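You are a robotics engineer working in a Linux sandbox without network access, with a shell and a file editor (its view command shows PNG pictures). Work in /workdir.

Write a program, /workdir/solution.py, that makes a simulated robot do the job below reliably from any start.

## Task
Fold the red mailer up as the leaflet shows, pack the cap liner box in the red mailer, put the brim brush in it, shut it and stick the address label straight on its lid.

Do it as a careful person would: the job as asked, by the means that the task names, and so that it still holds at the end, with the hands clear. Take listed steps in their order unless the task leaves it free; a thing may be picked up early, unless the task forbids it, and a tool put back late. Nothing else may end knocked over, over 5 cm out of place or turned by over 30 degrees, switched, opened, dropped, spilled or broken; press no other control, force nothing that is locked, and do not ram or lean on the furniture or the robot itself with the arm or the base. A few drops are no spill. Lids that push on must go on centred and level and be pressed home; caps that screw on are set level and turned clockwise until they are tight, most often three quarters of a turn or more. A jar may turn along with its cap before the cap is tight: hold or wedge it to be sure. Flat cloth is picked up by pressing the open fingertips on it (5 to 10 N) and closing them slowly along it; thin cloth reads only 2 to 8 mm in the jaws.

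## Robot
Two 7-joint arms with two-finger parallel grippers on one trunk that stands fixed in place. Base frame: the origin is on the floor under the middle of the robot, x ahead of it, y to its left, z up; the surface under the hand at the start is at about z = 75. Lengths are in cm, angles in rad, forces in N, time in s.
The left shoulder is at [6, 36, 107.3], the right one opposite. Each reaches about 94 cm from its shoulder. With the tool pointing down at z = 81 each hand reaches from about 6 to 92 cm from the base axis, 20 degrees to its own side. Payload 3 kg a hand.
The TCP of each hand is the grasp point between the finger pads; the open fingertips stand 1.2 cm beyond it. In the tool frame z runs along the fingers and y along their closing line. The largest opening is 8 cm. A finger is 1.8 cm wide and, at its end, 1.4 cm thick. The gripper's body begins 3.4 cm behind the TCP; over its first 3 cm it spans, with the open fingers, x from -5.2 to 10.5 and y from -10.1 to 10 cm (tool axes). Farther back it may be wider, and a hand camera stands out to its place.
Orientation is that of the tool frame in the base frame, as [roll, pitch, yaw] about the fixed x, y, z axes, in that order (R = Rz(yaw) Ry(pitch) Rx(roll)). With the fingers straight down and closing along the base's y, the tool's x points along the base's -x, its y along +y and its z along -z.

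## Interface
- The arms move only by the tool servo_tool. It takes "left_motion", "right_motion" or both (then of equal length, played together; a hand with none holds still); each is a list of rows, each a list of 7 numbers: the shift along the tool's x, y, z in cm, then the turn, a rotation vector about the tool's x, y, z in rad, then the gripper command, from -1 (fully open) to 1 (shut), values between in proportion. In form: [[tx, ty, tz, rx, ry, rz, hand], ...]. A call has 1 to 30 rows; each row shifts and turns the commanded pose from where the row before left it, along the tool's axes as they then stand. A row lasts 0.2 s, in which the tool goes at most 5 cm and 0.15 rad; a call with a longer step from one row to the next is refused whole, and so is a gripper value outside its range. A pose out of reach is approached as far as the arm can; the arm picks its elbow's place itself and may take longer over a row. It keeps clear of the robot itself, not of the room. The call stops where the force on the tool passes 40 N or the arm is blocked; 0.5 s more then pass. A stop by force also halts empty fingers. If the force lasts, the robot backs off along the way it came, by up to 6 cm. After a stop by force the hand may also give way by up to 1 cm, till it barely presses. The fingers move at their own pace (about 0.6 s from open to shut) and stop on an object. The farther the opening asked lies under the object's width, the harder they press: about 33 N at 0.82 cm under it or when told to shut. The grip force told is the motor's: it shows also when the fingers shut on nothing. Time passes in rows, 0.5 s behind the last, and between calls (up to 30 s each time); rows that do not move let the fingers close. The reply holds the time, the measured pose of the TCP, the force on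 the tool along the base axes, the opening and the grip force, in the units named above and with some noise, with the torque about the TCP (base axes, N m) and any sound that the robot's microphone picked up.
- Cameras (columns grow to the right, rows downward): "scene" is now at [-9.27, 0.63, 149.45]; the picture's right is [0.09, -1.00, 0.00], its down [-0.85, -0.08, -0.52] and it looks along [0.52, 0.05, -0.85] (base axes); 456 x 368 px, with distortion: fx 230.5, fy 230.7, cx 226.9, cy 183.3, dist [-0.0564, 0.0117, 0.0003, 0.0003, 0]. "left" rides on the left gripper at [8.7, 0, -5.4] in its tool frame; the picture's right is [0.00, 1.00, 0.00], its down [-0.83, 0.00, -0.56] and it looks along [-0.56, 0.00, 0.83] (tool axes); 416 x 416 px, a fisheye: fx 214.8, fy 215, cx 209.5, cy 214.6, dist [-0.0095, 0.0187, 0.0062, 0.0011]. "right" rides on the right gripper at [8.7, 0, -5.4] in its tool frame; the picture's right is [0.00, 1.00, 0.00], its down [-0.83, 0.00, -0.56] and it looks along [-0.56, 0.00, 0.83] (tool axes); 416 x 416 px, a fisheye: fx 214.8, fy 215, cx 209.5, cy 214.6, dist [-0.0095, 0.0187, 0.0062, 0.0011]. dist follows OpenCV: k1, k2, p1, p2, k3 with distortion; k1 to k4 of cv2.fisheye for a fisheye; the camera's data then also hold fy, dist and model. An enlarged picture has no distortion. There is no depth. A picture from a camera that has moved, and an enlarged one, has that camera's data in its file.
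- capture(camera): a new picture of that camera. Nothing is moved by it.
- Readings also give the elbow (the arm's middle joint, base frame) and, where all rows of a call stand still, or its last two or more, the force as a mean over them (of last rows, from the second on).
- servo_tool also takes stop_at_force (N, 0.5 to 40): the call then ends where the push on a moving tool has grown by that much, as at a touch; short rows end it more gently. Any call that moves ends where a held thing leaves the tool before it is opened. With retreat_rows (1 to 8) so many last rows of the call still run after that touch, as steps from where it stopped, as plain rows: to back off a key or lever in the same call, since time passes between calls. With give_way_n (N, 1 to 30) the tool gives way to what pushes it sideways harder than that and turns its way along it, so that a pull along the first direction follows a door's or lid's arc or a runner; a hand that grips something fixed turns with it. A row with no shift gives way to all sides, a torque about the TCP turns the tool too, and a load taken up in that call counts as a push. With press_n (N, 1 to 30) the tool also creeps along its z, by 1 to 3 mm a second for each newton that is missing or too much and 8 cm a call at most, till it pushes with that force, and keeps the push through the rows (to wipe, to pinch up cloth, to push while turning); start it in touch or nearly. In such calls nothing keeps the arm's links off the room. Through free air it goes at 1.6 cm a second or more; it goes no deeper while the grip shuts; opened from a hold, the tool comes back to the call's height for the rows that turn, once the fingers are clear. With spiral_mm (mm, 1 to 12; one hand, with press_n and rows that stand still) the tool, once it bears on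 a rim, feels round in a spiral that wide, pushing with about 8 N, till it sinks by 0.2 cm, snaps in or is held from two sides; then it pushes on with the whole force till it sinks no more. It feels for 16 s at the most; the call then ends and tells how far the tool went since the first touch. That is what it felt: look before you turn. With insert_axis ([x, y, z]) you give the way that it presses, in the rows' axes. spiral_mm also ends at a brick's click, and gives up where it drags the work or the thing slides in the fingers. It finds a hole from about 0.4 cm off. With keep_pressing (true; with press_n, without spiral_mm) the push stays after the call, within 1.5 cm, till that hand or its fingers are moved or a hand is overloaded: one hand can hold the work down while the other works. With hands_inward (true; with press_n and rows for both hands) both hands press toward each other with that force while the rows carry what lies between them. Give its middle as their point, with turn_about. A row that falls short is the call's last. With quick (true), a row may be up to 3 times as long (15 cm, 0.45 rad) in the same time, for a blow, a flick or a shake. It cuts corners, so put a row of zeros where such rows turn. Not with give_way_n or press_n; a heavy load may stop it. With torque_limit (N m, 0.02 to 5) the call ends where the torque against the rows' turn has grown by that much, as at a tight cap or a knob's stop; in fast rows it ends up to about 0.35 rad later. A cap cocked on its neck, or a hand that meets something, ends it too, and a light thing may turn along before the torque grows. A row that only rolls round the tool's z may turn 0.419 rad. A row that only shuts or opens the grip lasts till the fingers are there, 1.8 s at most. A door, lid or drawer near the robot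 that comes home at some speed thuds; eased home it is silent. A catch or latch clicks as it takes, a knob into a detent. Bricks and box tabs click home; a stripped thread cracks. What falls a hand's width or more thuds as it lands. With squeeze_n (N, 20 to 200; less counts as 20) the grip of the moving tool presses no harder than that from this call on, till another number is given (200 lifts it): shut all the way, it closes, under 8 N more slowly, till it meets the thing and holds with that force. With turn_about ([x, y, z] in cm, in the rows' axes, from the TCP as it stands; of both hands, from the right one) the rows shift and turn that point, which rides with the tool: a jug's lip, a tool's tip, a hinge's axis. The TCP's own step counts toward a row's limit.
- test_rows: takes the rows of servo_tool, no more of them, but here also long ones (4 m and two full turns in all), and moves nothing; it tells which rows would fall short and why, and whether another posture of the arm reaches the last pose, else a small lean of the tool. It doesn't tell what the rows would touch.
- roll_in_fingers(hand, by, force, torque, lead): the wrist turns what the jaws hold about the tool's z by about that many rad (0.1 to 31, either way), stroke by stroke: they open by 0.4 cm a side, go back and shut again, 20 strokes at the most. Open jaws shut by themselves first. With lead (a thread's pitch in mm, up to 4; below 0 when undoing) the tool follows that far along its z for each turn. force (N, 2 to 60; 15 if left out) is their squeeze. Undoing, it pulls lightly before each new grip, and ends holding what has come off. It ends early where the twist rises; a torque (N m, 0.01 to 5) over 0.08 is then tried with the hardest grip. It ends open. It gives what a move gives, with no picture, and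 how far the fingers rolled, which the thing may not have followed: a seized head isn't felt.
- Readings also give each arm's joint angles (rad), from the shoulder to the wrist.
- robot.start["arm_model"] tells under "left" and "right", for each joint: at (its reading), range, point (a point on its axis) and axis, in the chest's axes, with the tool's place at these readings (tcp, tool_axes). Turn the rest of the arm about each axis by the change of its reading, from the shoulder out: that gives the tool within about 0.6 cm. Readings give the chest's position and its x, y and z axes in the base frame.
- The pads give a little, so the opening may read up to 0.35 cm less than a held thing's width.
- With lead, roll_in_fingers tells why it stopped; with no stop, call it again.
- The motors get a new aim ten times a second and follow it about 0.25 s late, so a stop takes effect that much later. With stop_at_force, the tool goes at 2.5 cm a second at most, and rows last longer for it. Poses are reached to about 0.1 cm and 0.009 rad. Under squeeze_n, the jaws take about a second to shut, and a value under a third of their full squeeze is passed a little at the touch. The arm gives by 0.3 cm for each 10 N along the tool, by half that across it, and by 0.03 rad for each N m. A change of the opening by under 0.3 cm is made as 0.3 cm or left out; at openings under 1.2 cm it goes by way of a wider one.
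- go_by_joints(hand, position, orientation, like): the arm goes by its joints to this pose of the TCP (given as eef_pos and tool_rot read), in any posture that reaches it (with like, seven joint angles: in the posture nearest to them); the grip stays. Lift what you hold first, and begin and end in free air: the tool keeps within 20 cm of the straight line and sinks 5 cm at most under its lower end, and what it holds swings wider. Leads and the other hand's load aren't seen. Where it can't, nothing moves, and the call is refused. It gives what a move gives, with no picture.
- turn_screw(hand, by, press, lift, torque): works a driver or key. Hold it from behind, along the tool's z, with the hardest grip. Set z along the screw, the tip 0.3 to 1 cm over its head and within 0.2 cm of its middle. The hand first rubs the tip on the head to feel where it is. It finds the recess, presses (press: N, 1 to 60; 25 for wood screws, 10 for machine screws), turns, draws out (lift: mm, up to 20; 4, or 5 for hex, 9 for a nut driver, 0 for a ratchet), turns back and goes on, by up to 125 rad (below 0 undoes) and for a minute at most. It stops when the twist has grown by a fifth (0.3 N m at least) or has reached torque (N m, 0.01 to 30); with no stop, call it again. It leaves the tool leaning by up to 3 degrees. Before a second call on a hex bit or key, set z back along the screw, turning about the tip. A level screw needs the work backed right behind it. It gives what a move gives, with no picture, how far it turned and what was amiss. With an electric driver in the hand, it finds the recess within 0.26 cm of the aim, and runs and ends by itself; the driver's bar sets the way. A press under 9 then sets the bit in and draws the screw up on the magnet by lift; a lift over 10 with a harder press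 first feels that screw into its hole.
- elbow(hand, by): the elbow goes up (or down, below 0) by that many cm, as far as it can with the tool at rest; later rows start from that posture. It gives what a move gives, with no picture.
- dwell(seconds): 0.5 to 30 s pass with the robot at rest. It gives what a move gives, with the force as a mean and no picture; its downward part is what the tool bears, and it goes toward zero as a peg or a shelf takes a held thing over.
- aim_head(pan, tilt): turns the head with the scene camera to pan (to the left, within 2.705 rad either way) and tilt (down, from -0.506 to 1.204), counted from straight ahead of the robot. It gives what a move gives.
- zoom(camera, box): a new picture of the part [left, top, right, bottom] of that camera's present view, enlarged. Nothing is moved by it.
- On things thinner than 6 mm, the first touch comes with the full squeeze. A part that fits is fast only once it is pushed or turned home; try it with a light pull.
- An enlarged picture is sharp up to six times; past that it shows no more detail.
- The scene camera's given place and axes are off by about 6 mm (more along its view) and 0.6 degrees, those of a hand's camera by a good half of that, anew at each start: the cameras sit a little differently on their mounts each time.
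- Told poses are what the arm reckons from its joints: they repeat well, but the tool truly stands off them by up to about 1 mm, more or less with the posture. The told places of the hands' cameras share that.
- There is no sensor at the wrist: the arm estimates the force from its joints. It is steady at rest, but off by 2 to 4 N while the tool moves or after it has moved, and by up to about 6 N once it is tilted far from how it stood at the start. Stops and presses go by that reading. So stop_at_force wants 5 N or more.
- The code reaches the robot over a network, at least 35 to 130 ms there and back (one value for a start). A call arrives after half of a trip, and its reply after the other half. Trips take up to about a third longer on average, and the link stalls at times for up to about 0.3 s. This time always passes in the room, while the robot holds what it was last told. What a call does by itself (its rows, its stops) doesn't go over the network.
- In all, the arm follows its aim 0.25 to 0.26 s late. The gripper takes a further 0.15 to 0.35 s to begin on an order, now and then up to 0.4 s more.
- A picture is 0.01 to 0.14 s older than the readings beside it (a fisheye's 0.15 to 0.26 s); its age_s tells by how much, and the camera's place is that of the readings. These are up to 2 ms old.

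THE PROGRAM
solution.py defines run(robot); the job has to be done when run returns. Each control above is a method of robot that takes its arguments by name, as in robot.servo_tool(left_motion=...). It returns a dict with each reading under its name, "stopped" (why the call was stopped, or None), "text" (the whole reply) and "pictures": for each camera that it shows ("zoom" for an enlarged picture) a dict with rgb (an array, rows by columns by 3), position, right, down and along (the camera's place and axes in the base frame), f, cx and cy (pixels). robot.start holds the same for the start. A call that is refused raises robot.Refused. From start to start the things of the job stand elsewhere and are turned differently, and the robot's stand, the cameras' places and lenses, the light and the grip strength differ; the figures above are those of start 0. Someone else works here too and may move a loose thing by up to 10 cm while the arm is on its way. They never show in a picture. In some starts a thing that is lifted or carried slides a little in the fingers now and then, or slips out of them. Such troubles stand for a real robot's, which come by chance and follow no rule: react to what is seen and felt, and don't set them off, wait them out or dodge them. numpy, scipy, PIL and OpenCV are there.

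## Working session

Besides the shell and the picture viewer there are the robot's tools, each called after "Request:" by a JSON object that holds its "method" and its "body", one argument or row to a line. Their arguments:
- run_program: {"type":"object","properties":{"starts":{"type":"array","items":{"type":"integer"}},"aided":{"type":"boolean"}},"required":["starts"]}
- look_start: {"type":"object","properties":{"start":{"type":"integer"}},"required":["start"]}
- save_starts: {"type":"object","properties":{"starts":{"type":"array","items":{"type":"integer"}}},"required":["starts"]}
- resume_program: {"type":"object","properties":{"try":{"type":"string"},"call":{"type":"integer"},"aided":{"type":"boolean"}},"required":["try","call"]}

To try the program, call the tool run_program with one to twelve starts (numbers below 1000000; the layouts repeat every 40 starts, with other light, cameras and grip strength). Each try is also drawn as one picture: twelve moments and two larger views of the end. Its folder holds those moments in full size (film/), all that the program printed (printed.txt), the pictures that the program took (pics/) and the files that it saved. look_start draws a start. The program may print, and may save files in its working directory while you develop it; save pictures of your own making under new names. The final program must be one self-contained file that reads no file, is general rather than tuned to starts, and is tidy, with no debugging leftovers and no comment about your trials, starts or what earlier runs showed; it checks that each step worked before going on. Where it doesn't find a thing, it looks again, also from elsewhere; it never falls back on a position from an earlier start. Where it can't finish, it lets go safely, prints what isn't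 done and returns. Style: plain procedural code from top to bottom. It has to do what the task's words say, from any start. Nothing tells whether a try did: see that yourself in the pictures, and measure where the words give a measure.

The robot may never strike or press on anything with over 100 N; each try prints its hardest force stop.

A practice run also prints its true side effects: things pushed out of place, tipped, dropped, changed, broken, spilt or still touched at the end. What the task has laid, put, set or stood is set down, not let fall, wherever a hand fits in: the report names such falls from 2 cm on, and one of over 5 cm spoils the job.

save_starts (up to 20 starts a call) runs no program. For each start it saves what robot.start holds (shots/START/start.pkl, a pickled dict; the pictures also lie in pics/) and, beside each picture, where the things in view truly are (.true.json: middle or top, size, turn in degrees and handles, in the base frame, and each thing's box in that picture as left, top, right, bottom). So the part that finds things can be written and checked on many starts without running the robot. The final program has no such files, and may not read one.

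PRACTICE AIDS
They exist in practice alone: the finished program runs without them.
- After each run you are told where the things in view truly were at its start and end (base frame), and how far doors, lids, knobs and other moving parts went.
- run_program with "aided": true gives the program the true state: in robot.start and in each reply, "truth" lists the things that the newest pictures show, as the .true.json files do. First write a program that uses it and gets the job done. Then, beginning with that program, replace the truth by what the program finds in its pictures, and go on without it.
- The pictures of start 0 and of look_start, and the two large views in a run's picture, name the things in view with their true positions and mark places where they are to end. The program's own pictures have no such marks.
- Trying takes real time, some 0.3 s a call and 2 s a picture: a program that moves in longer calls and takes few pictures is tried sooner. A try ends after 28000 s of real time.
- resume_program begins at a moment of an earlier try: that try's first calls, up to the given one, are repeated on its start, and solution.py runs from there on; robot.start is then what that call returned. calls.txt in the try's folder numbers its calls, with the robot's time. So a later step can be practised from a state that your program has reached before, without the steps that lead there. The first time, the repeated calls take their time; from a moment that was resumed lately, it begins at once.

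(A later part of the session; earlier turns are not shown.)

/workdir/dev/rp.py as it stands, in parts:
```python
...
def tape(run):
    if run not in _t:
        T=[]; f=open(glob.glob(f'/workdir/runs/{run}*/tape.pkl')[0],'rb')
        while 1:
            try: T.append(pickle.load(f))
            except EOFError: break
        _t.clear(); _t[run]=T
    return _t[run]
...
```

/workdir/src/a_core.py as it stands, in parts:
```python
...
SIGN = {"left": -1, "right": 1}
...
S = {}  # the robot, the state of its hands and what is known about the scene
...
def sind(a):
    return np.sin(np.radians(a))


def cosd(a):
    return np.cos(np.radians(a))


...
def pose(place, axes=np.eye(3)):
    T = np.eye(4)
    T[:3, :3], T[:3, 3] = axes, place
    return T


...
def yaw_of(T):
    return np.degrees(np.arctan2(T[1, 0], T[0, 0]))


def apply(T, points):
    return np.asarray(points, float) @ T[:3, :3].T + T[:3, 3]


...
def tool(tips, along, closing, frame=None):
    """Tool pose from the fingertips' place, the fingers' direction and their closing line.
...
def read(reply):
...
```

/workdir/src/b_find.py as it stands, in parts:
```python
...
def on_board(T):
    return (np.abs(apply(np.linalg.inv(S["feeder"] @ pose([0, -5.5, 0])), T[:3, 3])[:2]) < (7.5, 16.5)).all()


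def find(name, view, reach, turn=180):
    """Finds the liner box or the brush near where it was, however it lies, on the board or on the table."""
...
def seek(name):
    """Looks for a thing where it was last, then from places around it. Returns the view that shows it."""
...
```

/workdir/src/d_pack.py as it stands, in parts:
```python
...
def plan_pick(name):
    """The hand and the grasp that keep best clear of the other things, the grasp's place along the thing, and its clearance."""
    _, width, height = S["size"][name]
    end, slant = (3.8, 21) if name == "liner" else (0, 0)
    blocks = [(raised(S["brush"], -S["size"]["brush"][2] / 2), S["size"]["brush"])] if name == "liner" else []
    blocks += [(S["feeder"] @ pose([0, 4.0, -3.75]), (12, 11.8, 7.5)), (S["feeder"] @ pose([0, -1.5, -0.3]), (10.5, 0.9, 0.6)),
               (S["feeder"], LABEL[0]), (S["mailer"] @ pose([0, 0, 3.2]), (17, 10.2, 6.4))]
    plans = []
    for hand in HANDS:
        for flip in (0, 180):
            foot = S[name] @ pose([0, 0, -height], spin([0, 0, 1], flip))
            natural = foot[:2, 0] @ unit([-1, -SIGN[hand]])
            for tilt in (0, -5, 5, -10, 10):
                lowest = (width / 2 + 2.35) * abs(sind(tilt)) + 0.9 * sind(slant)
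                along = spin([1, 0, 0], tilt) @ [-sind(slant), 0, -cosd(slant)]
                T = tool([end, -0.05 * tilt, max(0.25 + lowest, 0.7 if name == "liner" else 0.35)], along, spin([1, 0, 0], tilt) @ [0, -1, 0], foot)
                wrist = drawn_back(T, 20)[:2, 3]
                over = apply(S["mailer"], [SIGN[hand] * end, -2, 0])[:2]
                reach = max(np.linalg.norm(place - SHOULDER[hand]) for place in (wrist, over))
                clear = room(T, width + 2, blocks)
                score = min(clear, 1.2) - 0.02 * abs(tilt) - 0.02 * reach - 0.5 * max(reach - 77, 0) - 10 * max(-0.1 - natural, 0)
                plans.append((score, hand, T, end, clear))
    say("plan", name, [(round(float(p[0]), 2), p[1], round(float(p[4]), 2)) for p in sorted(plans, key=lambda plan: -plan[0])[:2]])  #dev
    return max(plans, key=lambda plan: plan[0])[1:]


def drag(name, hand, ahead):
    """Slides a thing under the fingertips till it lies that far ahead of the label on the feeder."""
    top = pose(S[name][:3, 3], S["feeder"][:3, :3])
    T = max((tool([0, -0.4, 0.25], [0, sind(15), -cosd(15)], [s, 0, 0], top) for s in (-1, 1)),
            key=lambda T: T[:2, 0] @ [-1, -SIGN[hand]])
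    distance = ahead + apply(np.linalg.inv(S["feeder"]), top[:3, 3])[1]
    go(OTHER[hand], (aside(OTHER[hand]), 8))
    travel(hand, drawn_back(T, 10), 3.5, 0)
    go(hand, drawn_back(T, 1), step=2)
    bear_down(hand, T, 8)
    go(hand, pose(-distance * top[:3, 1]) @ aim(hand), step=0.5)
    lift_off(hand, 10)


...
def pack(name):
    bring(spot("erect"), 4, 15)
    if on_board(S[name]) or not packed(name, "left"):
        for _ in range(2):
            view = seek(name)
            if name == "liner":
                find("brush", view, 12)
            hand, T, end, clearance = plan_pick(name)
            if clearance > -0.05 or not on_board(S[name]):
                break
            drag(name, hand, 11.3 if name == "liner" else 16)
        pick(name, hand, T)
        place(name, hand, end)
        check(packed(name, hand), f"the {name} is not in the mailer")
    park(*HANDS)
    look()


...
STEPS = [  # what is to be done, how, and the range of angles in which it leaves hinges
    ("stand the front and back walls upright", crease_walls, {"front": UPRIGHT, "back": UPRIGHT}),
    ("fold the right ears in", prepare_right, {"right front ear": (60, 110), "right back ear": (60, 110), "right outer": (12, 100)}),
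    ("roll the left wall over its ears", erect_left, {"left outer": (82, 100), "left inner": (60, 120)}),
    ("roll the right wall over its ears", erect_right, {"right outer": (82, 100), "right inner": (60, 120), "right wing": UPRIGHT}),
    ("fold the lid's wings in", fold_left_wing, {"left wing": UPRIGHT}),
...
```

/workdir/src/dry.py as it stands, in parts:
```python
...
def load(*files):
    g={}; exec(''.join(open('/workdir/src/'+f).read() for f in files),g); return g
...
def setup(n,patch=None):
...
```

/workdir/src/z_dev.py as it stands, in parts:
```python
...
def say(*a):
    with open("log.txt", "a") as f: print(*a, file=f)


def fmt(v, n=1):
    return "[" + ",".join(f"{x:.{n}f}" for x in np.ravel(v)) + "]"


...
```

```bash
cd /workdir; cat src/b_find.py
```

```text
# ---------------------------------------------------------------- the other things

WHITE, BLUE, DARK, WOOD, BARS = (95, 95, 90), (20, 32, 70), (26, 21, 19), (74, 54, 32), (66, 66, 66)
BOARD, TABLETOP, RED, FEEDER = (74, 67, 54), (68, 66, 72), (50, 18, 16), (31, 33, 36)
HUES = np.float32([[0.58, 0.58, 0.58], [1.8, 0, -1.8], [-0.8, 1.6, -0.8]]).T  # brightness, and colour with more weight


def block(length, width, top, bottom, colour, x=0.0, y=0.0):
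    """A block as layers (x0, x1, y0, y1, depth under the thing's top, colour), the lowest first."""
    depths = np.linspace(bottom, top, int(np.ceil((bottom - top) / 0.3)) + 1)
    return [(x - length / 2, x + length / 2, y - width / 2, y + width / 2, depth, colour) for depth in depths]


# The ways in which each thing can lie, the usual one first: its size and its layers.
LIES = {
    "liner": [((10.5, 4.5, 1.7), block(10.5, 4.5, 0, 1.7, BLUE) + block(8.3, 4.5, 0, 0, WHITE, x=1.1)),
              ((10.5, 4.5, 1.7), block(10.5, 4.5, 0, 1.7, BLUE))],
    "brush": [((9, 3.2, 1.8), block(8.8, 3.1, 1.0, 1.8, WOOD) + block(7.8, 2.3, 0, 1.0, DARK)),
              ((9, 3.2, 1.8), block(7.8, 2.3, 0.8, 1.8, DARK) + block(8.8, 3.1, 0, 0.8, WOOD)),
              ((9, 1.8, 3.2), block(7.8, 1.0, 0.4, 2.8, DARK, y=0.4) + block(8.8, 0.8, 0, 3.2, WOOD, y=-0.5))],
}
LABEL = ((6, 8.5, 0), block(6, 8.5, 0, 0, WHITE) + block(4.2, 1.9, 0, 0, BARS, y=-2.45))
LABEL_ON_FEEDER = (LABEL[0], block(12, 11.8, 0.5, 7.5, FEEDER, y=4) + block(10, 0.8, 0.1, 0.1, BARS, y=-1.5) + LABEL[1])


def painted(layers, ground, spots, slope):
    """The colours seen at spots in the plane of a thing's top, by rays that run on by slope for each cm down."""
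    colours = np.tile(np.float32(ground), (len(spots), 1))
    for x0, x1, y0, y1, depth, colour in layers:
        x, y = (spots + depth * slope).T
        colours[(x0 < x) & (x < x1) & (y0 < y) & (y < y1)] = colour
    return colours


def likeness(views, lie, ground, places, yaw, pitch):
    """How like the thing (from -1 to 1) the pictures are if its top is at each of the places."""
    (length, width, _), layers = lie
    xs, ys = (np.arange(pitch / 2, size / 2 + max(0.4 * width, 1.3), pitch) for size in (length, width))
    spots = np.array([(x, y) for x in np.r_[-xs, xs] for y in np.r_[-ys, ys]])
    axes = spin([0, 0, 1], yaw)[:, :2]
    points = places[:, None] + spots @ axes.T
    total, weight = 0, 0
    for view in views:
        ray = places.mean(0) - view["frame"][:3, 3]
        pixels = project(view, points)
        clear = 1 - sample(view["blind"], pixels, 1)[..., None]
        parts = []
        for colours in (sample(view["rgb"], pixels), painted(layers, ground, spots, ray @ axes / abs(ray[2]))):
            shades = np.sqrt(colours)
            mean = ((clear * shades).sum(1, keepdims=True) + 1e-3) / (clear.sum(1, keepdims=True) + 1e-3)
            parts.append(clear * (shades / mean - 1) @ HUES)
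        both, seen, meant = (np.einsum("ijk,ijk->i", parts[a], parts[b]) for a, b in ((0, 1), (0, 0), (1, 1)))
        share = clear.mean((1, 2)) ** 3
        total, weight = total + share * 2 * both / (seen + meant + 1e-6), weight + share
    return total / np.maximum(weight, 0.5)


def match(views, lie, ground, near, reach, turn):
    """The best pose of a thing's top in the plane of the pose near, within reach and turn of it, and its likeness."""
    views = [dict(view, frame=np.linalg.inv(near) @ view["frame"]) for view in views]
    guesses, coarse = [(0, np.zeros(3), 0)], max(lie[0][1] / 6, 0.8)
    for step, twist, pitch, kept in ((coarse, 10, coarse, 8), (0.4, 4, 0.6, 1), (0.12, 1.5, 0.25, 1), (0.04, 0.5, 0.2, 1)):
        steps, turns = (size * np.arange(-(span // size), span // size + 1) for span, size in ((reach, step), (turn, twist)))
        trials = []
        for _, place, yaw in guesses:
            places = place + np.array([(x, y, 0) for x in steps for y in steps])
            for angle in yaw + turns:
                scores = likeness(views, lie, ground, places, angle, pitch)
                trials.append((scores.max(), places[scores.argmax()], angle))
        guesses, reach, turn = sorted(trials, key=lambda trial: -trial[0])[:kept], 1.1 * step, 0.9 * twist
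    score, place, yaw = guesses[0]
    return near @ pose(place, spin([0, 0, 1], yaw)), score


def on_board(T):
    return (np.abs(apply(np.linalg.inv(S["feeder"] @ pose([0, -5.5, 0])), T[:3, 3])[:2]) < (7.5, 16.5)).all()


def find(name, view, reach, turn=180):
    """Finds the liner box or the brush near where it was, however it lies, on the board or on the table."""
    near, best = S[name], (0, None, None)
    view = dict(view, blind=np.maximum(view["blind"], view["red"]))
    for board in (on_board(near), not on_board(near)):
        for size, layers in LIES[name]:
            if best[0] < 0.78:
                guess = level(*near[:2, 3], yaw_of(near), TABLE + 0.8 * board + size[2])
                T, score = match([view], (size, layers), BOARD if board else TABLETOP, guess, reach, turn)
                say("   match", name, board, size, round(score, 2), on_board(T))  #dev
                if score > best[0] and on_board(T) == board:
                    best = (score, T, size)
    found(name, *best[:2])  #dev
    if best[0] > 0.63:
        S[name], S["size"][name] = best[1:]
    return best[0] > 0.63


def still_there(name, view, if_unseen):
    """Whether a view shows the thing where it was, as far as that matters for a grip across its width."""
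    fits = [match([view], lie, BOARD if on_board(S[name]) else TABLETOP, S[name], 7, 20) for lie in LIES[name] if lie[0] == S["size"][name]]
    T, score = max(fits, key=lambda fit: fit[1])
    found(name, score, T)  #dev
    change = np.linalg.inv(S[name]) @ T
    return abs(change[0, 3]) < 1.6 and abs(change[1, 3]) < 0.9 and abs(yaw_of(change)) < 12 if score > 0.45 else if_unseen


def find_label(views, reach, turn=180):
    """Finds the label on its feeder, and by it the board that the feeder stands on."""
    T, score = match(views, LABEL_ON_FEEDER, BOARD, raised(S["feeder"], 0.18), reach, turn)
    found("label", score, T)  #dev
    if score > 0.63:
        S["feeder"] = raised(T, -0.18)
    return score > 0.63


def aside(hand):
    """A place from which a hand leaves the mailer and the board to the other one."""
    if hand == "left":
        return within_reach(hand, tool(S["mailer"][:3, 3] + [-4, 31, 26], DOWN, [1, 0, 0], np.eye(4)))
    return tool([S["edge"] + 4, S["board"] - 42, TABLE + 28], DOWN, [-1, 0, 0], np.eye(4))


def overlook(hand, place, height):
    """Looks straight down on a place with a hand's camera."""
    go(OTHER[hand], (aside(OTHER[hand]), 8))
    T = tool([place[0], place[1] + 5 * SIGN[hand], TABLE + height], DOWN, [-SIGN[hand], 0, 0], np.eye(4))
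    travel(hand, within_reach(hand, T), 8, 0)
    wait(0.5)
    return hand_view(hand)


def seek(name):
    """Looks for a thing where it was last, then from places around it. Returns the view that shows it."""
    last = S["feeder" if name == "label" else name][:3, 3]
    hand = "left" if last[1] > S["mailer"][1, 3] + 4 else "right"
    for offset, height, reach in (((0, 0, 0), 24, 12), ((-10, 0, 0), 32, 20), ((8, -SIGN[hand] * 10, 0), 32, 20)):
        view = overlook(hand, last + offset, height)
        if find_label([view, scene_view(last, 20)], reach) if name == "label" else find(name, view, reach):
            return view
    raise Unfinished(f"the {name} cannot be found")


def table_edge(views):
    """The x at which most views show a long straight edge across the table's plane."""
    xs = np.arange(25, 60, 0.1)
    points = np.stack(np.meshgrid(xs, S["mailer"][1, 3] + np.arange(-40, 30.0), TABLE, indexing="ij"), -1)[:, :, 0]
    strength = np.zeros(len(xs) - 6)
    for view in views:
        pixels = project(view, points)
        shades = np.sqrt(sample(view["rgb"], pixels))
        shades[sample(np.maximum(view["blind"], view["red"]), pixels, 1) > 0] = np.nan
        rise = np.ma.masked_invalid(shades[6:] - shades[:-6])
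        strength += np.sqrt(np.linalg.norm(np.ma.median(rise, 1).filled(0), axis=1)) * np.minimum(rise[..., 0].count(1) / 40, 1)
    return xs[3 + cv2.GaussianBlur(strength, (0, 0), 1.5).argmax()]


def survey():
    """Finds the flat blank and fits the cameras' mounts on it, then the table's edge and the other things."""
    start = S["robot"].start["pictures"]
    S.update(mailer=level(58, 15, 0), fold=dict.fromkeys(HINGES, 0.0), size={})
    S["scene"] = prepare("scene", start["scene"])
    views = [S["scene"], *(prepare(hand, start[hand]) for hand in HANDS)]
    for _ in range(3):
        weigh_pixels(views, believed())
        S["mailer"] = unpack(search_pose(views, believed(), 27, 180))[0]
        S["correction"] = dict.fromkeys(S["correction"], np.eye(4))
        views = view_from_around(0) + view_from_around(1)[:2] + view_from_around(2)[:2]
        state, share = fit_edges(views, believed(), believed(), calibrate=True)
        seen(views, state, share)  #dev
        if share > 0.88:
            break
        views = mailer_views()
    else:
        raise Unfinished("the flat mailer cannot be found")
    S["mailer"] = unpack(state)[0]
    S["edge"] = table_edge([dict(view, frame=view["frame"] @ S["correction"][view["camera"]]) for view in views])

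    S["feeder"] = level(S["edge"] + 21, S["mailer"][1, 3] - 38, 0, TABLE + 8.3)
    seek("label")
    corners = apply(S["feeder"], [(x, y, 0) for x in (-7.5, 7.5) for y in (-22, 11)])
    left = corners[np.argsort(-corners[:, 1])[:2]]
    S["board"] = np.interp([S["edge"] + 1, S["edge"] + 19], *left[np.argsort(left[:, 0])].T[:2]).max()
    for name, ahead in (("liner", 11), ("brush", 18.4)):
        S[name], S["size"][name] = S["feeder"] @ pose([0, -ahead, -5.8]), LIES[name][0][0]
    say("edge", round(S["edge"], 2), "board", round(S["board"], 1))  #dev
```

```bash
cd /workdir; time python src/dry.py 2>&1 | cut -c1-170 | tail -40
```

```text
crease_back near 27 11:1.7(5, 5) 2:1.8 27:1.9 29:1.9 15:2.0 18:2.0 3:2.0
fold_ears near 40 12:-2.2(5, 5) 17:-2.2 32:-2.2 39:-2.2 10:-2.1 16:-2.1 38:-2.1
roll_side near 36 25:-4.0(5, 5) 30:-3.9 32:-3.9 17:-3.5 12:-3.3 28:-3.2 10:-3.1
latch_side near 36 25:-3.6(5, 5) 30:-3.6 32:-3.5 17:-3.1 12:-2.9 10:-2.8 38:-2.8
erect_left near 23 25:0.1(5, 5) 28:0.2 30:0.2 8:0.2 32:0.3 33:0.6 17:0.8
erect_right near 36 11:1.6(5, 4) 14:1.6 15:1.6 18:1.6 2:1.6 27:1.6 29:1.6
crease_wing L:cap 22 6:-1.21 36:-0.8 18:-0.6 22:-0.6 24:-0.6 28:-0.6 3:-0.6
place L:lid 25 0:-1.61 1:-1.6 11:-1.6 12:-1.6 13:-1.6 14:-1.6 15:-1.6
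place L:box 23 0:-0.20 1:-0.2 11:-0.2 13:-0.2 14:-0.2 15:-0.2 18:-0.2
lift_front near 26 26:1.2(5, 1) 34:1.2 16:1.4 32:1.4 1:1.5 10:1.5 11:1.5
swing_base near 10 11:-0.4(5, 4) 2:0.4 15:1.6 29:1.7 27:1.8 18:2.2 3:2.2
raise_side L:cap 8 18:0.11 22:0.1 24:0.1 28:0.1 3:0.1 30:0.1 31:0.1
nudge_back L:cap 8 18:-0.01 22:-0.0 24:-0.0 28:-0.0 3:-0.0 30:-0.0 31:-0.0
roll_side L:cap 8 18:0.11 22:0.1 24:0.1 28:0.1 3:0.1 30:0.1 31:0.1
place R:lid 17 10:-1.61 12:-1.6 16:-1.6 17:-1.6 19:-1.6 20:-1.6 21:-1.6
place R:box 17 10:-0.20 12:-0.2 16:-0.2 17:-0.2 19:-0.2 20:-0.2 21:-0.2
slide_to_edge near 3 18:0.1(5, 4) 6:1.5 7:1.5
slide_to_edge R:feeder 4 32:0.12 9:0.1 36:0.2 7:0.3
raise_side near 2 28:2.3(5, 5) 8:2.3
swing_base farR 1 10:0.7
prepare_side near 4 30:2.0(5, 5) 32:2.0 25:2.1 17:2.4
slide_to_edge L:cap 1 24:0.62
crease_front tightL 2 27:-29.7 29:-29.7
fold_ears L:cap 1 28:-0.25
real	2m3.785s
user	4m1.563s
sys	0m0.285s
```

```bash
cd /workdir; grep -n "== pack the cap" -B3 -A14 runs/086_start82/log.txt | cut -c1-200; grep -n "plan" runs/086_*/log.txt | cut -c1-140
```

```text
74-  look #294 q0.91 e[-0.0,0.0]-1 
75-[tuck] #296 L[-3.5,5.0,19.1] f[1,-1,-2] w0.28 d[0.05,0.02]0.7 lid=-0 
76-  look #306 q0.93 e[0.0,0.0]0 lid=-55 tuck=52 Lf=89(-9) Rf=89(-8) 
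77:== pack the cap liner box 0 497.2
78-   match liner True (10.5, 4.5, 1.7) 0.86 True
79-  found #310 liner q0.86 [-0.19,-0.07,0.00]0.0
80-   match brush True (9, 3.2, 1.8) 0.87 True
81-  found #310 brush q0.87 [-0.02,-0.14,0.00]0.0
82-plan liner [(-1.02, 'left'), (-1.69, 'right')]
83-  found #315 liner q0.76 [-0.15,0.09,0.00]-0.5
84-  found #318 liner q0.77 [-0.43,0.21,0.00]1.5
85-[gripped] #320 L[30.9,8.6,2.2] f[0,1,-0] w4.37 d[0.04,-0.02]-0.4 
86-  look #327 q0.90 e[0.1,0.0]1 
87-[down] #329 L[-3.8,0.3,4.0] f[-1,1,1] w4.37 d[0.40,-0.10]0.5 
88-  packed? liner 0.86 0.15
89-  look #340 q0.93 e[0.0,0.1]-0 Rf=89(-9) 
90-== put the brim brush in 0 549.2
91-   match brush True (9, 3.2, 1.8) 0.87 True
runs/086_start40/log.txt:85:plan liner [(-0.87, 'left'), (-1.15, 'right')]
runs/086_start40/log.txt:98:plan liner [(-1.27, 'right'), (-1.47, 'left')]
runs/086_start40/log.txt:109:plan brush [(-0.13, 'left'), (-0.2, 'left')]
runs/086_start47/log.txt:87:plan liner [(-1.03, 'left'), (-1.29, 'right')]
runs/086_start47/log.txt:98:plan brush [(-0.22, 'left'), (-0.29, 'left')]
runs/086_start50/log.txt:77:plan liner [(-1.04, 'left'), (-1.1, 'right')]
runs/086_start50/log.txt:88:plan brush [(-0.16, 'right'), (-0.26, 'right')]
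runs/086_start55/log.txt:77:plan liner [(-0.96, 'left'), (-1.27, 'right')]
runs/086_start55/log.txt:88:plan brush [(-0.19, 'left'), (-0.27, 'left')]
runs/086_start58/log.txt:84:plan liner [(-0.67, 'left'), (-1.17, 'right')]
runs/086_start58/log.txt:95:plan brush [(0.03, 'left'), (-0.05, 'left')]
runs/086_start67/log.txt:83:plan liner [(-0.76, 'left'), (-1.22, 'right')]
runs/086_start67/log.txt:94:plan brush [(0.0, 'left'), (-0.07, 'left')]
runs/086_start69/log.txt:82:plan liner [(-0.91, 'left'), (-1.29, 'right')]
runs/086_start69/log.txt:93:plan brush [(0.0, 'left'), (-0.07, 'left')]
runs/086_start70/log.txt:85:plan liner [(-0.98, 'right'), (-1.07, 'left')]
runs/086_start70/log.txt:96:plan brush [(-0.09, 'right'), (-0.19, 'right')]
runs/086_start72/log.txt:86:plan liner [(-0.96, 'right'), (-1.2, 'left')]
runs/086_start72/log.txt:97:plan brush [(-0.11, 'right'), (-0.21, 'right')]
runs/086_start75/log.txt:83:plan liner [(-0.96, 'left'), (-1.2, 'right')]
runs/086_start75/log.txt:94:plan brush [(-0.16, 'left'), (-0.21, 'right')]
runs/086_start75/log.txt:106:plan brush [(-0.17, 'left'), (-0.2, 'right')]
runs/086_start82/log.txt:82:plan liner [(-1.02, 'left'), (-1.69, 'right')]
runs/086_start82/log.txt:93:plan brush [(-0.06, 'left'), (-0.13, 'left')]
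runs/086_start91/log.txt:125:plan liner [(-1.1, 'left'), (-1.71, 'left')]
runs/086_start91/log.txt:136:plan brush [(-0.17, 'left'), (-0.24, 'left')]
```

```bash
cd /workdir; cat > /tmp/x2.py <<'E'
REPLAY=("086_start82",306)
_pack=pack
def pack(name):
    if not S.get("did"+name):
        S["did"+name]=1
        seek(name); hand=plan_pick(name)[0]
        say("before", fmt(apply(np.linalg.inv(S["feeder"]), S[name][:3,3])))
        drag(name, hand, 9.0 if name=="liner" else 7.5)
        seek(name)
        say("after", fmt(apply(np.linalg.inv(S["feeder"]), S[name][:3,3])), yaw_of(np.linalg.inv(S["feeder"])@S[name]))
    _pack(name)
STEPS[8:]=[]
E
cd src; ./mk /tmp/x2.py; echo ok
```

```text
ok
```

Request:
{"method": "resume_program", "body": {
  "try": "086_start82",
  "call": 306,
  "aided": true
}}

```text
start 82: the program ran to its end; ended at 936 s after 248 calls; force stops 0; side effects: none; picture: runs/088_start82/film.png
truly, at the start (base frame, cm): red mailer middle [63.2, 31.0, 75.1], turned -79.0 degrees; cap liner box middle [62.2, -3.2, 76.6], turned -84.0 degrees; red mailer inside top [63.6, 31.1, 75.3], turned -79.0 degrees; brim brush middle [54.8, -4.0, 76.7], turned -84.0 degrees; address label middle [73.2, -1.9, 83.3], turned -84.0 degrees; red mailer left front ear middle [53.6, 39.4, 75.1], turned to -0.0 degrees (shut 90.0, open 0.0); red mailer front wall middle [55.4, 29.4, 75.1], turned to 0.0 degrees (shut 90.0, open 0.0); red mailer left outer wall middle [61.0, 42.2, 75.1], turned to -0.0 degrees (shut 90.0, open 0.0); red mailer left wall top middle [60.3, 45.5, 75.1], turned to -0.0 degrees (shut 90.0, open 0.0); red mailer left inner wall middle [59.6, 48.7, 75.1], turned to -0.0 degrees (shut 90.0, open 0.0);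 red mailer left back ear middle [68.9, 42.4, 75.1], turned to 0.0 degrees (shut 90.0, open 0.0); red mailer right front ear middle [57.5, 19.5, 75.1], turned to -0.0 degrees (shut 90.0, open 0.0); red mailer back wall middle [71.0, 32.5, 75.1], turned to -0.0 degrees (shut 90.0, open 0.0); red mailer right outer wall middle [65.4, 19.8, 75.1], turned to -0.0 degrees (shut 90.0, open 0.0); parcel board middle [67.7, -2.6, 75.4], turned -84.0 degrees; label feeder middle [77.2, -1.5, 79.5], turned -84.0 degrees
truly, at the end (base frame, cm): red mailer middle [52.4, 31.1, 75.2], turned -89.0 degrees; cap liner box middle [53.1, 31.8, 76.2], turned -88.0 degrees; red mailer inside top [52.8, 31.1, 75.3], turned -89.0 degrees; brim brush middle [62.7, -3.2, 77.4], turned -84.0 degrees; address label middle [73.3, -2.0, 83.3], turned -84.0 degrees; red mailer left lid wing middle [59.9, 38.4, 85.8], turned to 90.4 degrees (shut 90.0, open 0.0); red mailer left wall top middle [52.3, 39.1, 81.2], turned to 90.5 degrees (shut 90.0, open 0.0); red mailer left outer wall middle [52.3, 39.5, 78.2], turned to 89.5 degrees (shut 90.0, open 0.0); cap brush middle [75.9, -27.8, 76.6], turned -62.0 degrees; red mailer left inner wall middle [52.3, 38.7, 78.3], turned to 88.8 degrees (shut 90.0, open 0.0); red mailer left back ear middle [55.1, 39.1, 78.1], turned to 89.4 degrees (shut 90.0, open 0.0); red mailer tuck flap middle [65.3, 31.3, 89.4], turned to 52.1 degrees (shut 90.0, open 0.0); box lid middle [81.3, 65.8, 85.0], turned -88.0 degrees; lint roller roll middle [77.2, -45.7, 77.6], turned to 0.0 degrees (shut 0.0, open 360.0); red mailer lid middle [61.3, 31.2, 84.0], turned to -54.4 degrees (shut 90.0, open 0.0); baseball cap middle [84.4, 65.4, 82.4], its own corners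 [[71.5, 73.4, 78.8], [71.5, 59.1, 77.7], [92.3, 58.0, 81.0], [92.0, 71.6, 83.2]], 71% lying open
truly, parts that move: red mailer left front ear turns from 90 (shut) to 0 (open) degrees: -0 at the start, -21.2 to 147 on the way, 89.4 at the end; red mailer front wall turns from 90 (shut) to 0 (open) degrees: 0 at the start, 0 to 145.9 on the way, 90.1 at the end; red mailer left outer wall turns from 90 (shut) to 0 (open) degrees: -0 at the start, -0.4 to 90.5 on the way, 89.5 at the end; red mailer left wall top turns from 90 (shut) to 0 (open) degrees: -0 at the start, -0 to 96.4 on the way, 90.5 at the end; red mailer left inner wall turns from 90 (shut) to 0 (open) degrees: -0 at the start, -0 to 111.4 on the way, 88.8 at the end; red mailer left back ear turns from 90 (shut) to 0 (open) degrees: 0 at the start, -41.7 to 148 on the way, 89.4 at the end; red mailer right front ear turns from 90 (shut) to 0 (open) degrees: -0 at the start, -21.2 to 153.7 on the way, 89.4 at the end; red mailer back wall turns from 90 (shut) to 0 (open) degrees: -0 at the start, -1.2 to 152.6 on the way, 89.4 at the end
Setback in trying to pack the cap liner box: stopped in row 4 (left hand): the force on the tool changed by as much as was asked; the commanded pose now lies on the row's line, as far along as the tool got.
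Setback in trying to put the brim brush in: the brush has been moved.
Setback in trying to put the brim brush in: the brush has been moved.
Setback in trying to put the brim brush in: the brush has been moved.
Setback in trying to put the brim brush in: the brush has been moved.
Setback in trying to put the brim brush in: the brush has been moved.
Stopped: too many setbacks. Not done: put the brim brush in.
```

```bash
cd /workdir; sed -n '/resumed/,$p' runs/088_start82/log.txt | cut -c1-200
```

```text
--- resumed
  look #306 q0.93 e[0.0,0.0]0 lid=-55 tuck=52 Lf=89(-9) Rf=89(-8) 
== pack the cap liner box 0 497.2
   match liner True (10.5, 4.5, 1.7) 0.85 True
  found #310 liner q0.85 [-0.19,-0.07,0.00]0.5
plan liner [(-0.97, 'left', 0.4), (-1.61, 'left', -0.32)]
before [-0.2,-11.1,-5.8]
[hold] #316 L[34.7,9.0,2.6] f[-2,-2,7] w3.56 d[0.04,-0.02]-0.4 
   match liner True (10.5, 4.5, 1.7) 0.78 True
  found #322 liner q0.78 [-0.15,-0.05,0.00]-1.5
after [-0.2,-9.0,-5.8] -2.0
   match liner True (10.5, 4.5, 1.7) 0.84 True
  found #326 liner q0.84 [-0.20,-0.09,0.00]0.0
   match brush True (9, 3.2, 1.8) 0.87 True
  found #326 brush q0.87 [-0.06,-0.14,0.00]-180.0
plan liner [(-1.43, 'left', -0.04), (-1.81, 'left', -0.48)]
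  found #331 liner q0.77 [-0.16,0.11,0.00]0.0
  found #334 liner q0.81 [-0.40,0.55,0.00]6.5
  STOP 335 stopped in row 4 (left hand): the force on the tool changed by as much as was asked; the commanded pose now li
SETBACK #335 stopped in row 4 (left hand): the force on the tool changed by as much as was asked; the c move:198 < go:205 < pick:1506 < pack:1561
[state] #335 L[30.5,10.6,2.4] f[-0,-1,-0] w6.44 R[69.0,-4.1,28.0] f[1,-1,-0] w7.98 d[0.04,-0.02]-0.4 
  look #348 q0.96 e[0.0,0.0]0 
  look #353 q0.96 e[0.0,0.1]0 Lf=89(-9) Rf=89(-8) 
== pack the cap liner box 1 598.0
   match liner True (10.5, 4.5, 1.7) 0.85 True
  found #357 liner q0.85 [-0.20,-0.05,0.00]0.5
   match brush True (9, 3.2, 1.8) 0.87 True
  found #357 brush q0.87 [-0.02,-0.14,0.00]-179.5
plan liner [(-1.43, 'left', -0.04), (-1.81, 'left', -0.48)]
  found #362 liner q0.76 [-0.20,0.15,0.00]0.0
  found #365 liner q0.81 [-0.36,0.43,0.00]4.5
[gripped] #368 L[30.6,10.7,2.1] f[-0,-3,2] w4.37 d[0.09,-0.03]-0.1 
  look #375 q0.91 e[0.1,0.0]0 
[down] #377 L[-3.8,0.3,3.9] f[-2,-0,1] w4.37 d[0.40,-0.09]0.5 
  packed? liner 0.86 0.16
  look #388 q0.94 e[0.1,0.1]-1 
== put the brim brush in 0 646.0
   match brush True (9, 3.2, 1.8) 0.88 True
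  found #392 brush q0.88 [0.02,-0.10,0.00]-179.5
plan brush [(-0.06, 'left', 4.11), (-0.13, 'left', 4.91)]
before [-0.0,-18.6,-5.7]
[hold] #397 L[35.2,1.5,2.7] f[-1,-2,6] w3.56 d[0.08,-0.07]0.5 
   match brush True (9, 3.2, 1.8) 0.88 True
  found #403 brush q0.88 [0.02,-0.15,0.00]0.0
after [-0.0,-7.6,-5.7] -0.49999999999998224
   match brush True (9, 3.2, 1.8) 0.87 True
  found #407 brush q0.87 [0.02,-0.15,0.00]-179.5
plan brush [(-2.08, 'left', -0.52), (-3.0, 'left', -1.51)]
[hold] #412 L[34.1,12.2,2.7] f[-1,-2,5] w3.56 d[0.08,-0.07]0.5 
   match brush True (9, 3.2, 1.8) 0.58 True
   match brush True (9, 3.2, 1.8) 0.4 True
   match brush True (9, 1.8, 3.2) 0.77 True
   match brush False (9, 3.2, 1.8) 0.5 True
   match brush False (9, 3.2, 1.8) 0.33 True
   match brush False (9, 1.8, 3.2) 0.68 True
  found #418 brush q0.77 [0.04,-0.24,0.00]-179.5
plan brush [(-1.43, 'left', 0.08), (-2.09, 'left', -0.64)]
  found #423 brush q0.64 [0.47,0.28,0.00]-175.0
  found #426 brush q0.71 [0.35,0.88,0.00]179.0
SETBACK #426 the brush has been moved pick:1505 < pack:1561 < pack:1900 < <lambda>:1711
[state] #426 L[34.6,8.5,5.6] f[-0,0,-3] w3.75 R[68.5,-4.1,27.9] f[1,-3,1] w7.98 d[0.08,-0.07]0.5 
  look #439 q0.97 e[0.0,0.1]-0 
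  look #444 q0.94 e[0.0,0.1]-1 Lf=89(-8) Rf=89(-8) 
== put the brim brush in 1 754.6
   match brush True (9, 3.2, 1.8) 0.6 True
   match brush True (9, 3.2, 1.8) 0.44 True
   match brush True (9, 1.8, 3.2) 0.79 True
  found #448 brush q0.79 [0.04,-0.16,0.00]-179.5
plan brush [(-1.51, 'left', 0.0), (-2.17, 'left', -0.72)]
  found #453 brush q0.76 [0.31,0.40,0.00]-178.5
  found #456 brush q0.74 [0.71,0.92,0.00]178.5
SETBACK #456 the brush has been moved pick:1505 < pack:1561 < pack:1900 < <lambda>:1711
[state] #456 L[34.6,8.6,5.6] f[0,0,-1] w3.75 R[68.6,-4.1,28.0] f[1,-0,-0] w7.98 d[0.06,-0.04]0.5 
  look #469 q0.97 e[0.1,0.1]-1 
  look #474 q0.94 e[0.1,0.1]-1 Lf=89(-8) 
== put the brim brush in 2 801.5
   match brush True (9, 3.2, 1.8) 0.59 True
   match brush True (9, 3.2, 1.8) 0.45 True
   match brush True (9, 1.8, 3.2) 0.78 True
  found #478 brush q0.78 [-0.00,-0.16,0.00]-180.0
plan brush [(-1.53, 'left', -0.02), (-2.18, 'left', -0.74)]
  found #483 brush q0.74 [0.36,0.40,0.00]-178.0
  found #486 brush q0.73 [0.40,0.92,0.00]178.0
SETBACK #486 the brush has been moved pick:1505 < pack:1561 < pack:1900 < <lambda>:1711
[state] #486 L[34.6,8.5,5.7] f[-1,1,-1] w3.75 R[68.5,-4.0,28.1] f[2,-2,0] w7.98 d[0.10,-0.10]0.5 
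  look #499 q0.97 e[0.0,0.1]-1 
  look #504 q0.92 e[0.1,0.1]-0 
== put the brim brush in 3 851.5
   match brush True (9, 3.2, 1.8) 0.6 True
   match brush True (9, 3.2, 1.8) 0.44 True
   match brush True (9, 1.8, 3.2) 0.78 True
  found #508 brush q0.78 [-0.00,-0.16,0.00]-179.5
plan brush [(-1.51, 'left', 0.0), (-2.17, 'left', -0.72)]
  found #513 brush q0.74 [0.23,0.48,0.00]178.5
  found #516 brush q0.73 [0.47,0.92,0.00]178.5
SETBACK #516 the brush has been moved pick:1505 < pack:1561 < pack:1900 < <lambda>:1711
[state] #516 L[34.6,8.5,5.6] f[-1,1,-2] w3.75 R[68.5,-4.2,27.9] f[1,-3,1] w7.98 d[0.09,-0.05]0.4 
  look #529 q0.96 e[0.0,0.1]-0 
  look #534 q0.92 e[0.1,0.1]-1 Rf=89(-8) 
== put the brim brush in 4 899.5
   match brush True (9, 3.2, 1.8) 0.59 True
   match brush True (9, 3.2, 1.8) 0.44 True
   match brush True (9, 1.8, 3.2) 0.77 True
   match brush False (9, 3.2, 1.8) 0.53 True
   match brush False (9, 3.2, 1.8) 0.34 True
   match brush False (9, 1.8, 3.2) 0.71 True
  found #538 brush q0.77 [0.04,-0.20,0.00]-179.5
plan brush [(-1.47, 'left', 0.04), (-2.13, 'left', -0.68)]
  found #543 brush q0.69 [0.19,0.40,0.00]-179.0
  found #546 brush q0.70 [0.03,0.72,0.00]-178.5
SETBACK #546 the brush has been moved pick:1505 < pack:1561 < pack:1900 < <lambda>:1711
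[state] #546 L[34.7,8.4,5.5] f[-2,0,-2] w3.78 R[68.7,-4.2,28.0] f[1,-1,0] w7.98 d[0.08,-0.06]0.5 
SETBACK #554 too many setbacks run:1746
[state] #554 L[-31.0,-3.7,31.9] f[-1,1,-2] w5.26 R[61.2,2.0,31.8] f[3,-3,0] w7.98 d[0.08,-0.06]0.5 
END liner [-0.69,0.71,2.00] 1.0
END brush [34.47,9.70,4.00] 5.0
END label [33.46,20.32,8.30] 5.0
END F=90 B=89 lid=-54 tuck=52 Lw=90 Lf=89 Lb=89 Lo=90 Lt=90 Li=89 Rw=91 Rf=89 Rb=89 Ro=90 Rt=95 Ri=84
```

View /workdir/runs/088_start82/film.png

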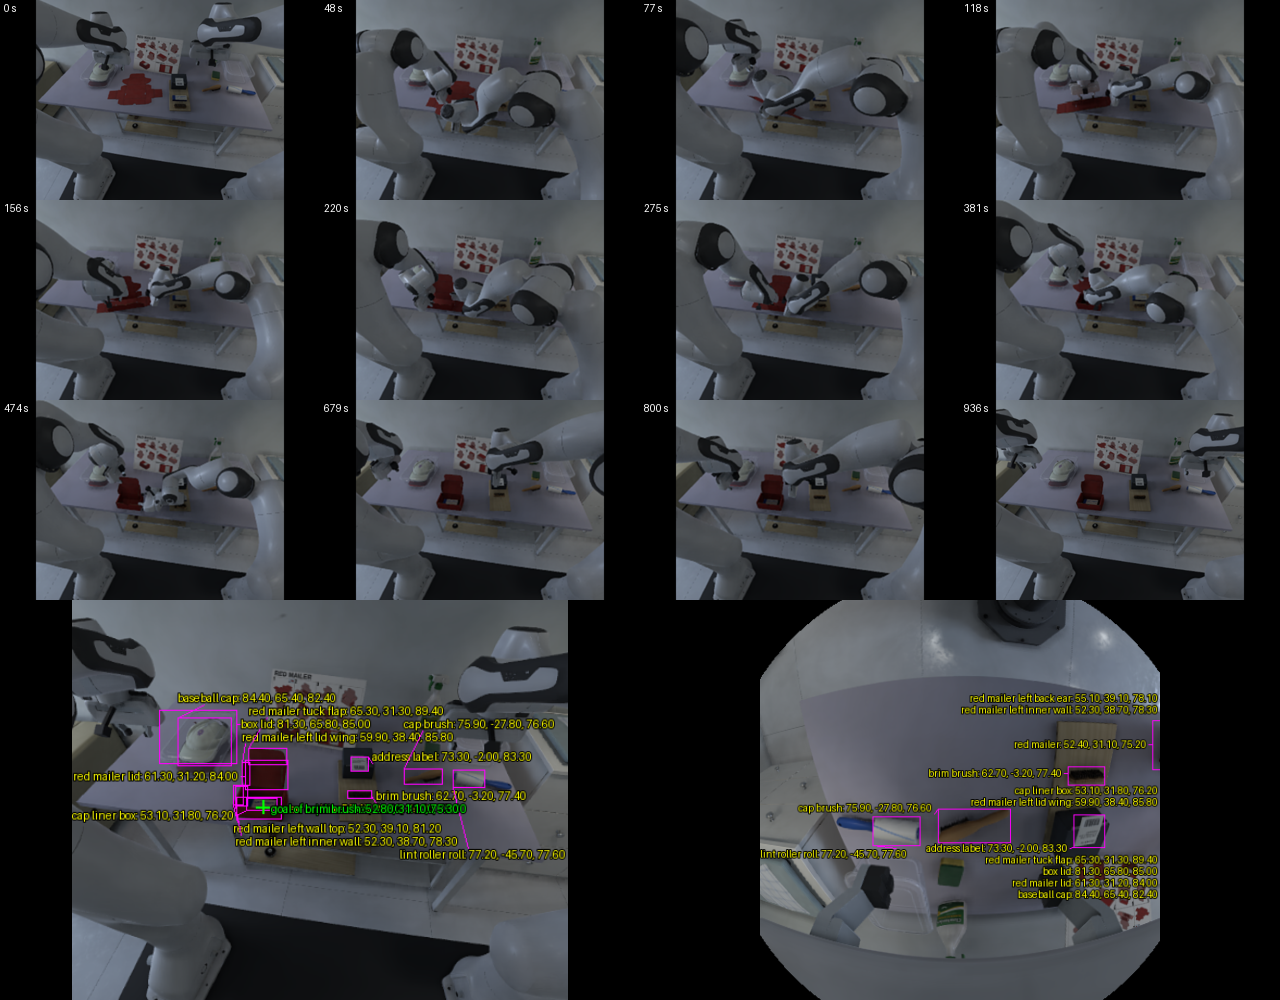

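```bash
cd /workdir; cat > dev/moved.py <<'E'
import pickle,glob,sys,numpy as np
for d in sorted(glob.glob('/workdir/runs/08[0-6]_*')):
    try: f=open(d+'/tape.pkl','rb')
    except: continue
    last={};n=0;out=[]
    while True:
        try: name,kw,r=pickle.load(f)
        except Exception: break
        T={t['name']:t for t in r.get('truth') or []}
        for k in('cap liner box','brim brush','red mailer','address label'):
            if k in T:
                c=np.array(T[k]['centre'])
                if k in last and k!='red mailer':
                    dist=min(np.linalg.norm(np.array(r[h+'_eef_pos'])-c) for h in('left','right')) if 'left_eef_pos' in r else 99
                    if np.linalg.norm(c-last[k][0])>1 and abs(c[2]-last[k][0][2])<1 and dist>5 and c[2]<78 :
                        L=last.get('address label'); a=np.radians(L[1]); R=np.array([[np.cos(a),np.sin(a)],[-np.sin(a),np.cos(a)]])
                        out.append(f"#{n} {k[:9]} {(R@(last[k][0]-L[0])[:2]).round(1)}->{(R@(c-L[0])[:2]).round(1)} dyaw{T[k]['yaw']-last[k][1]:.0f}")
                last[k]=(c,T[k]['yaw'])
        n+=1
    if out: print(d[-11:],out[:4])
E
timeout 550 python dev/moved.py
```

```text
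084_start53 ['#317 cap liner [  0.1 -11.1]->[ 0.5 -6.5] dyaw-1', '#319 cap liner [ 0.4 -6. ]->[ 0.4 -9. ] dyaw0']
085_start76 ['#331 brim brus [  0.1 -18.6]->[  0.2 -14.1] dyaw1', '#332 brim brus [  0.2 -14.1]->[ 0.3 -9.5] dyaw-2']
086_start40 ['#337 cap liner [ -0.1 -11. ]->[ 0.2 -9.4] dyaw-3']
```

```bash
cd /workdir; ls -d runs/08[0-6]_* | wc -l; ls runs/08[0-6]_*/tape.pkl | wc -l; grep -n "== pack the cap" -A22 runs/084_start53/log.txt | grep -v "match" | cut -c1-190 | head -40; grep -l "has been moved" runs/0[78]*/log.txt
```

```text
33
33
78:== pack the cap liner box 0 489.3
80-  found #311 liner q0.76 [0.12,0.09,0.00]-0.5
82-  found #311 brush q0.83 [0.15,0.15,0.00]-179.5
83-plan liner [(-0.94, 'left'), (-1.13, 'right')]
88-  found #316 liner q0.71 [-0.12,-0.15,0.00]-1.0
89-[gripped] #319 L[37.7,1.8,2.8] f[2,-3,16] w0.0 d[0.07,-0.10]0.9 
90-SETBACK #319 the liner is not in the fingers pick:1457 < pack:1503 < <lambda>:1652 < carry_out:1670
91-[state] #319 L[37.7,1.8,2.8] f[2,-3,16] w0.0 R[69.3,-2.5,28.0] f[-1,-0,1] w7.98 d[0.07,-0.10]0.9 
92-  look #332 q0.97 e[0.1,0.1]-1 Lf=89(-8) 
93-  look #337 q0.95 e[0.1,0.1]-1 Lf=89(-8) 
94:== pack the cap liner box 1 543.9
96-  found #342 liner q0.75 [0.15,0.10,0.00]-1.0
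98-  found #342 brush q0.82 [0.19,0.11,0.00]-0.5
99-plan liner [(-1.49, 'left'), (-1.66, 'right')]
104-  found #347 liner q0.69 [-0.34,-0.21,0.00]-1.0
105-[gripped] #350 L[39.8,1.4,2.3] f[-2,-2,7] w4.38 d[0.06,-0.13]1.0 
106-  STOP 352 stopped in row 5 (left hand): the held thing left the tool; the commanded pose is now the measured one
107-SETBACK #353 the liner has slipped out check_load:141 < move:195 < go:203 < travel:217
108-[state] #353 L[24.6,-2.0,13.9] f[1,-1,2] w0.04 R[69.3,-2.4,28.0] f[-1,0,1] w7.98 d[0.06,-0.13]1.0 
109-  look #366 q0.98 e[0.1,0.1]-1 
110-  look #371 q0.95 e[0.1,0.1]-1 Lf=89(-9) 
111:== pack the cap liner box 2 601.5
112-  packed? liner 0.46
115-  found #381 liner q0.76 [-0.10,0.23,-1.20]179.0
117-  found #381 brush q0.83 [0.23,0.11,0.00]-180.0
118-plan liner [(0.18, 'left'), (0.08, 'left')]
121-  found #386 liner q0.78 [-1.91,-0.06,-1.20]-180.0
122-SETBACK #386 the liner has been moved pick:1452 < pack:1503 < <lambda>:1652 < carry_out:1670
123-[state] #386 L[29.5,-11.3,11.9] f[1,-0,2] w6.5 R[69.1,-2.5,28.0] f[0,-0,-0] w7.98 d[0.07,-0.11]1.0 
124-  look #399 q0.97 e[0.1,0.1]-1 Lf=89(-9) 
125-  look #404 q0.96 e[0.1,0.1]-1 Lf=89(-9) 
126:== pack the cap liner box 3 660.2
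127-  packed? liner 0.47
132-  found #414 liner q0.72 [-0.07,0.10,-1.20]-179.5
134-  found #414 brush q0.83 [0.15,0.15,0.00]0.5
135-plan liner [(0.18, 'left'), (0.08, 'left')]
138-  found #419 liner q0.77 [-1.90,-0.08,-1.20]-179.0
139-SETBACK #419 the liner has been moved pick:1452 < pack:1503 < <lambda>:1652 < carry_out:1670
140-[state] #419 L[29.6,-11.2,11.9] f[1,-0,2] w6.5 R[69.0,-2.3,27.9] f[-0,-0,-1] w7.98 d[0.07,-0.10]1.1 
141-  look #432 q0.98 e[0.1,0.1]-1 
runs/083_start45/log.txt
runs/083_start46/log.txt
runs/084_start53/log.txt
runs/088_start82/log.txt
```

```bash
cd /workdir; python - <<'E'
import re
p='src/d_pack.py'; s=open(p).read()
s=s.replace('''    """The hand and the grasp that keep best clear of the other things, the grasp's place along the thing, and its clearance."""
    _, width, height = S["size"][name]
''','''    """Finds a thing and the grasp that keeps best clear of the others.

    Returns the hand, its pose, its place along the thing and its clearance.
    """
    view = seek(name)
    if name == "liner":
        find("brush", view, 12)
    _, width, height = S["size"][name]
''')
s=s.replace('''    top = pose(S[name][:3, 3], S["feeder"][:3, :3])
    T = max((tool([0, -0.4, 0.25], [0, sind(15), -cosd(15)], [s, 0, 0], top) for s in (-1, 1)),
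            key=lambda T: T[:2, 0] @ [-1, -SIGN[hand]])
    distance = ahead + apply(np.linalg.inv(S["feeder"]), top[:3, 3])[1]
''','''    top = pose(S[name][:3, 3], S["feeder"][:3, :3])
    distance = ahead + apply(np.linalg.inv(S["feeder"]), top[:3, 3])[1]
    tips = [0, 0.85 + 0.7 * np.sign(distance), 0.3]
    T = max((tool(tips, [0, sind(20), -cosd(20)], [s, 0, 0], top) for s in (-1, 1)), key=lambda T: T[:2, 0] @ [-1, -SIGN[hand]])
''')
s=s.replace('''        for _ in range(2):
            view = seek(name)
            if name == "liner":
                find("brush", view, 12)
            hand, T, end, clearance = plan_pick(name)
            if clearance > -0.05 or not on_board(S[name]):
                break
            drag(name, hand, 11.3 if name == "liner" else 16)
''','''        hand, T, end, clearance = plan_pick(name)
        if clearance < 0.1 and on_board(S[name]):
            drag(name, hand, 11.3 if name == "liner" else 16)
            hand, T, end, _ = plan_pick(name)
''')
open(p,'w').write(s)
p='src/b_find.py'; s=open(p).read()
s=s.replace("abs(change[1, 3]) < 0.9","abs(change[1, 3]) < 1.3")
open(p,'w').write(s)
E
cat > /tmp/x2.py <<'E'
REPLAY=("086_start82",306)
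_pack=pack
def pack(name):
    if not S.get("did"+name):
        S["did"+name]=1
        hand=plan_pick(name)[0]
        say("before", fmt(apply(np.linalg.inv(S["feeder"]), S[name][:3,3])))
        drag(name, hand, 6.5 if name=="liner" else 7.5)
        seek(name)
        say("after", fmt(apply(np.linalg.inv(S["feeder"]), S[name][:3,3])), yaw_of(np.linalg.inv(S["feeder"])@S[name]))
    _pack(name)
STEPS[8:]=[]
E
cd src; ./mk /tmp/x2.py; cd ..; cat > /tmp/cl.py <<'E'
import sys; sys.path.insert(0,'/workdir/src'); sys.path.insert(0,'/workdir/dev')
import dry
out=[]
for n in range(40):
    g,D=dry.setup(n); S=g['S']; S.update(robot=D,at={},force={},width={},elbow={},swivel={},clicks=0,load=None,tipped=False); g['read'](D.start); S.update(aim=dict(S['at']),opening=dict(S['width'])); g['survey']()
    S['mailer']=g['spot']('erect'); g['seek']=lambda n:None
    r=g['plan_pick']('liner'); out.append(f"{n}{r[0][0]}:{r[3]:.2f}")
print(*out)
E
python /tmp/cl.py
```

```text
Traceback (most recent call last):
  File "/tmp/cl.py", line 5, in <module>
    g,D=dry.setup(n); S=g['S']; S.update(robot=D,at={},force={},width={},elbow={},swivel={},clicks=0,load=None,tipped=False); g['read'](D.start); S.update(aim=dict(S['at']),opening=dict(S['width'])); g['survey']()
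        ^^^^^^^^^
AttributeError: module 'dry' has no attribute 'setup'
```

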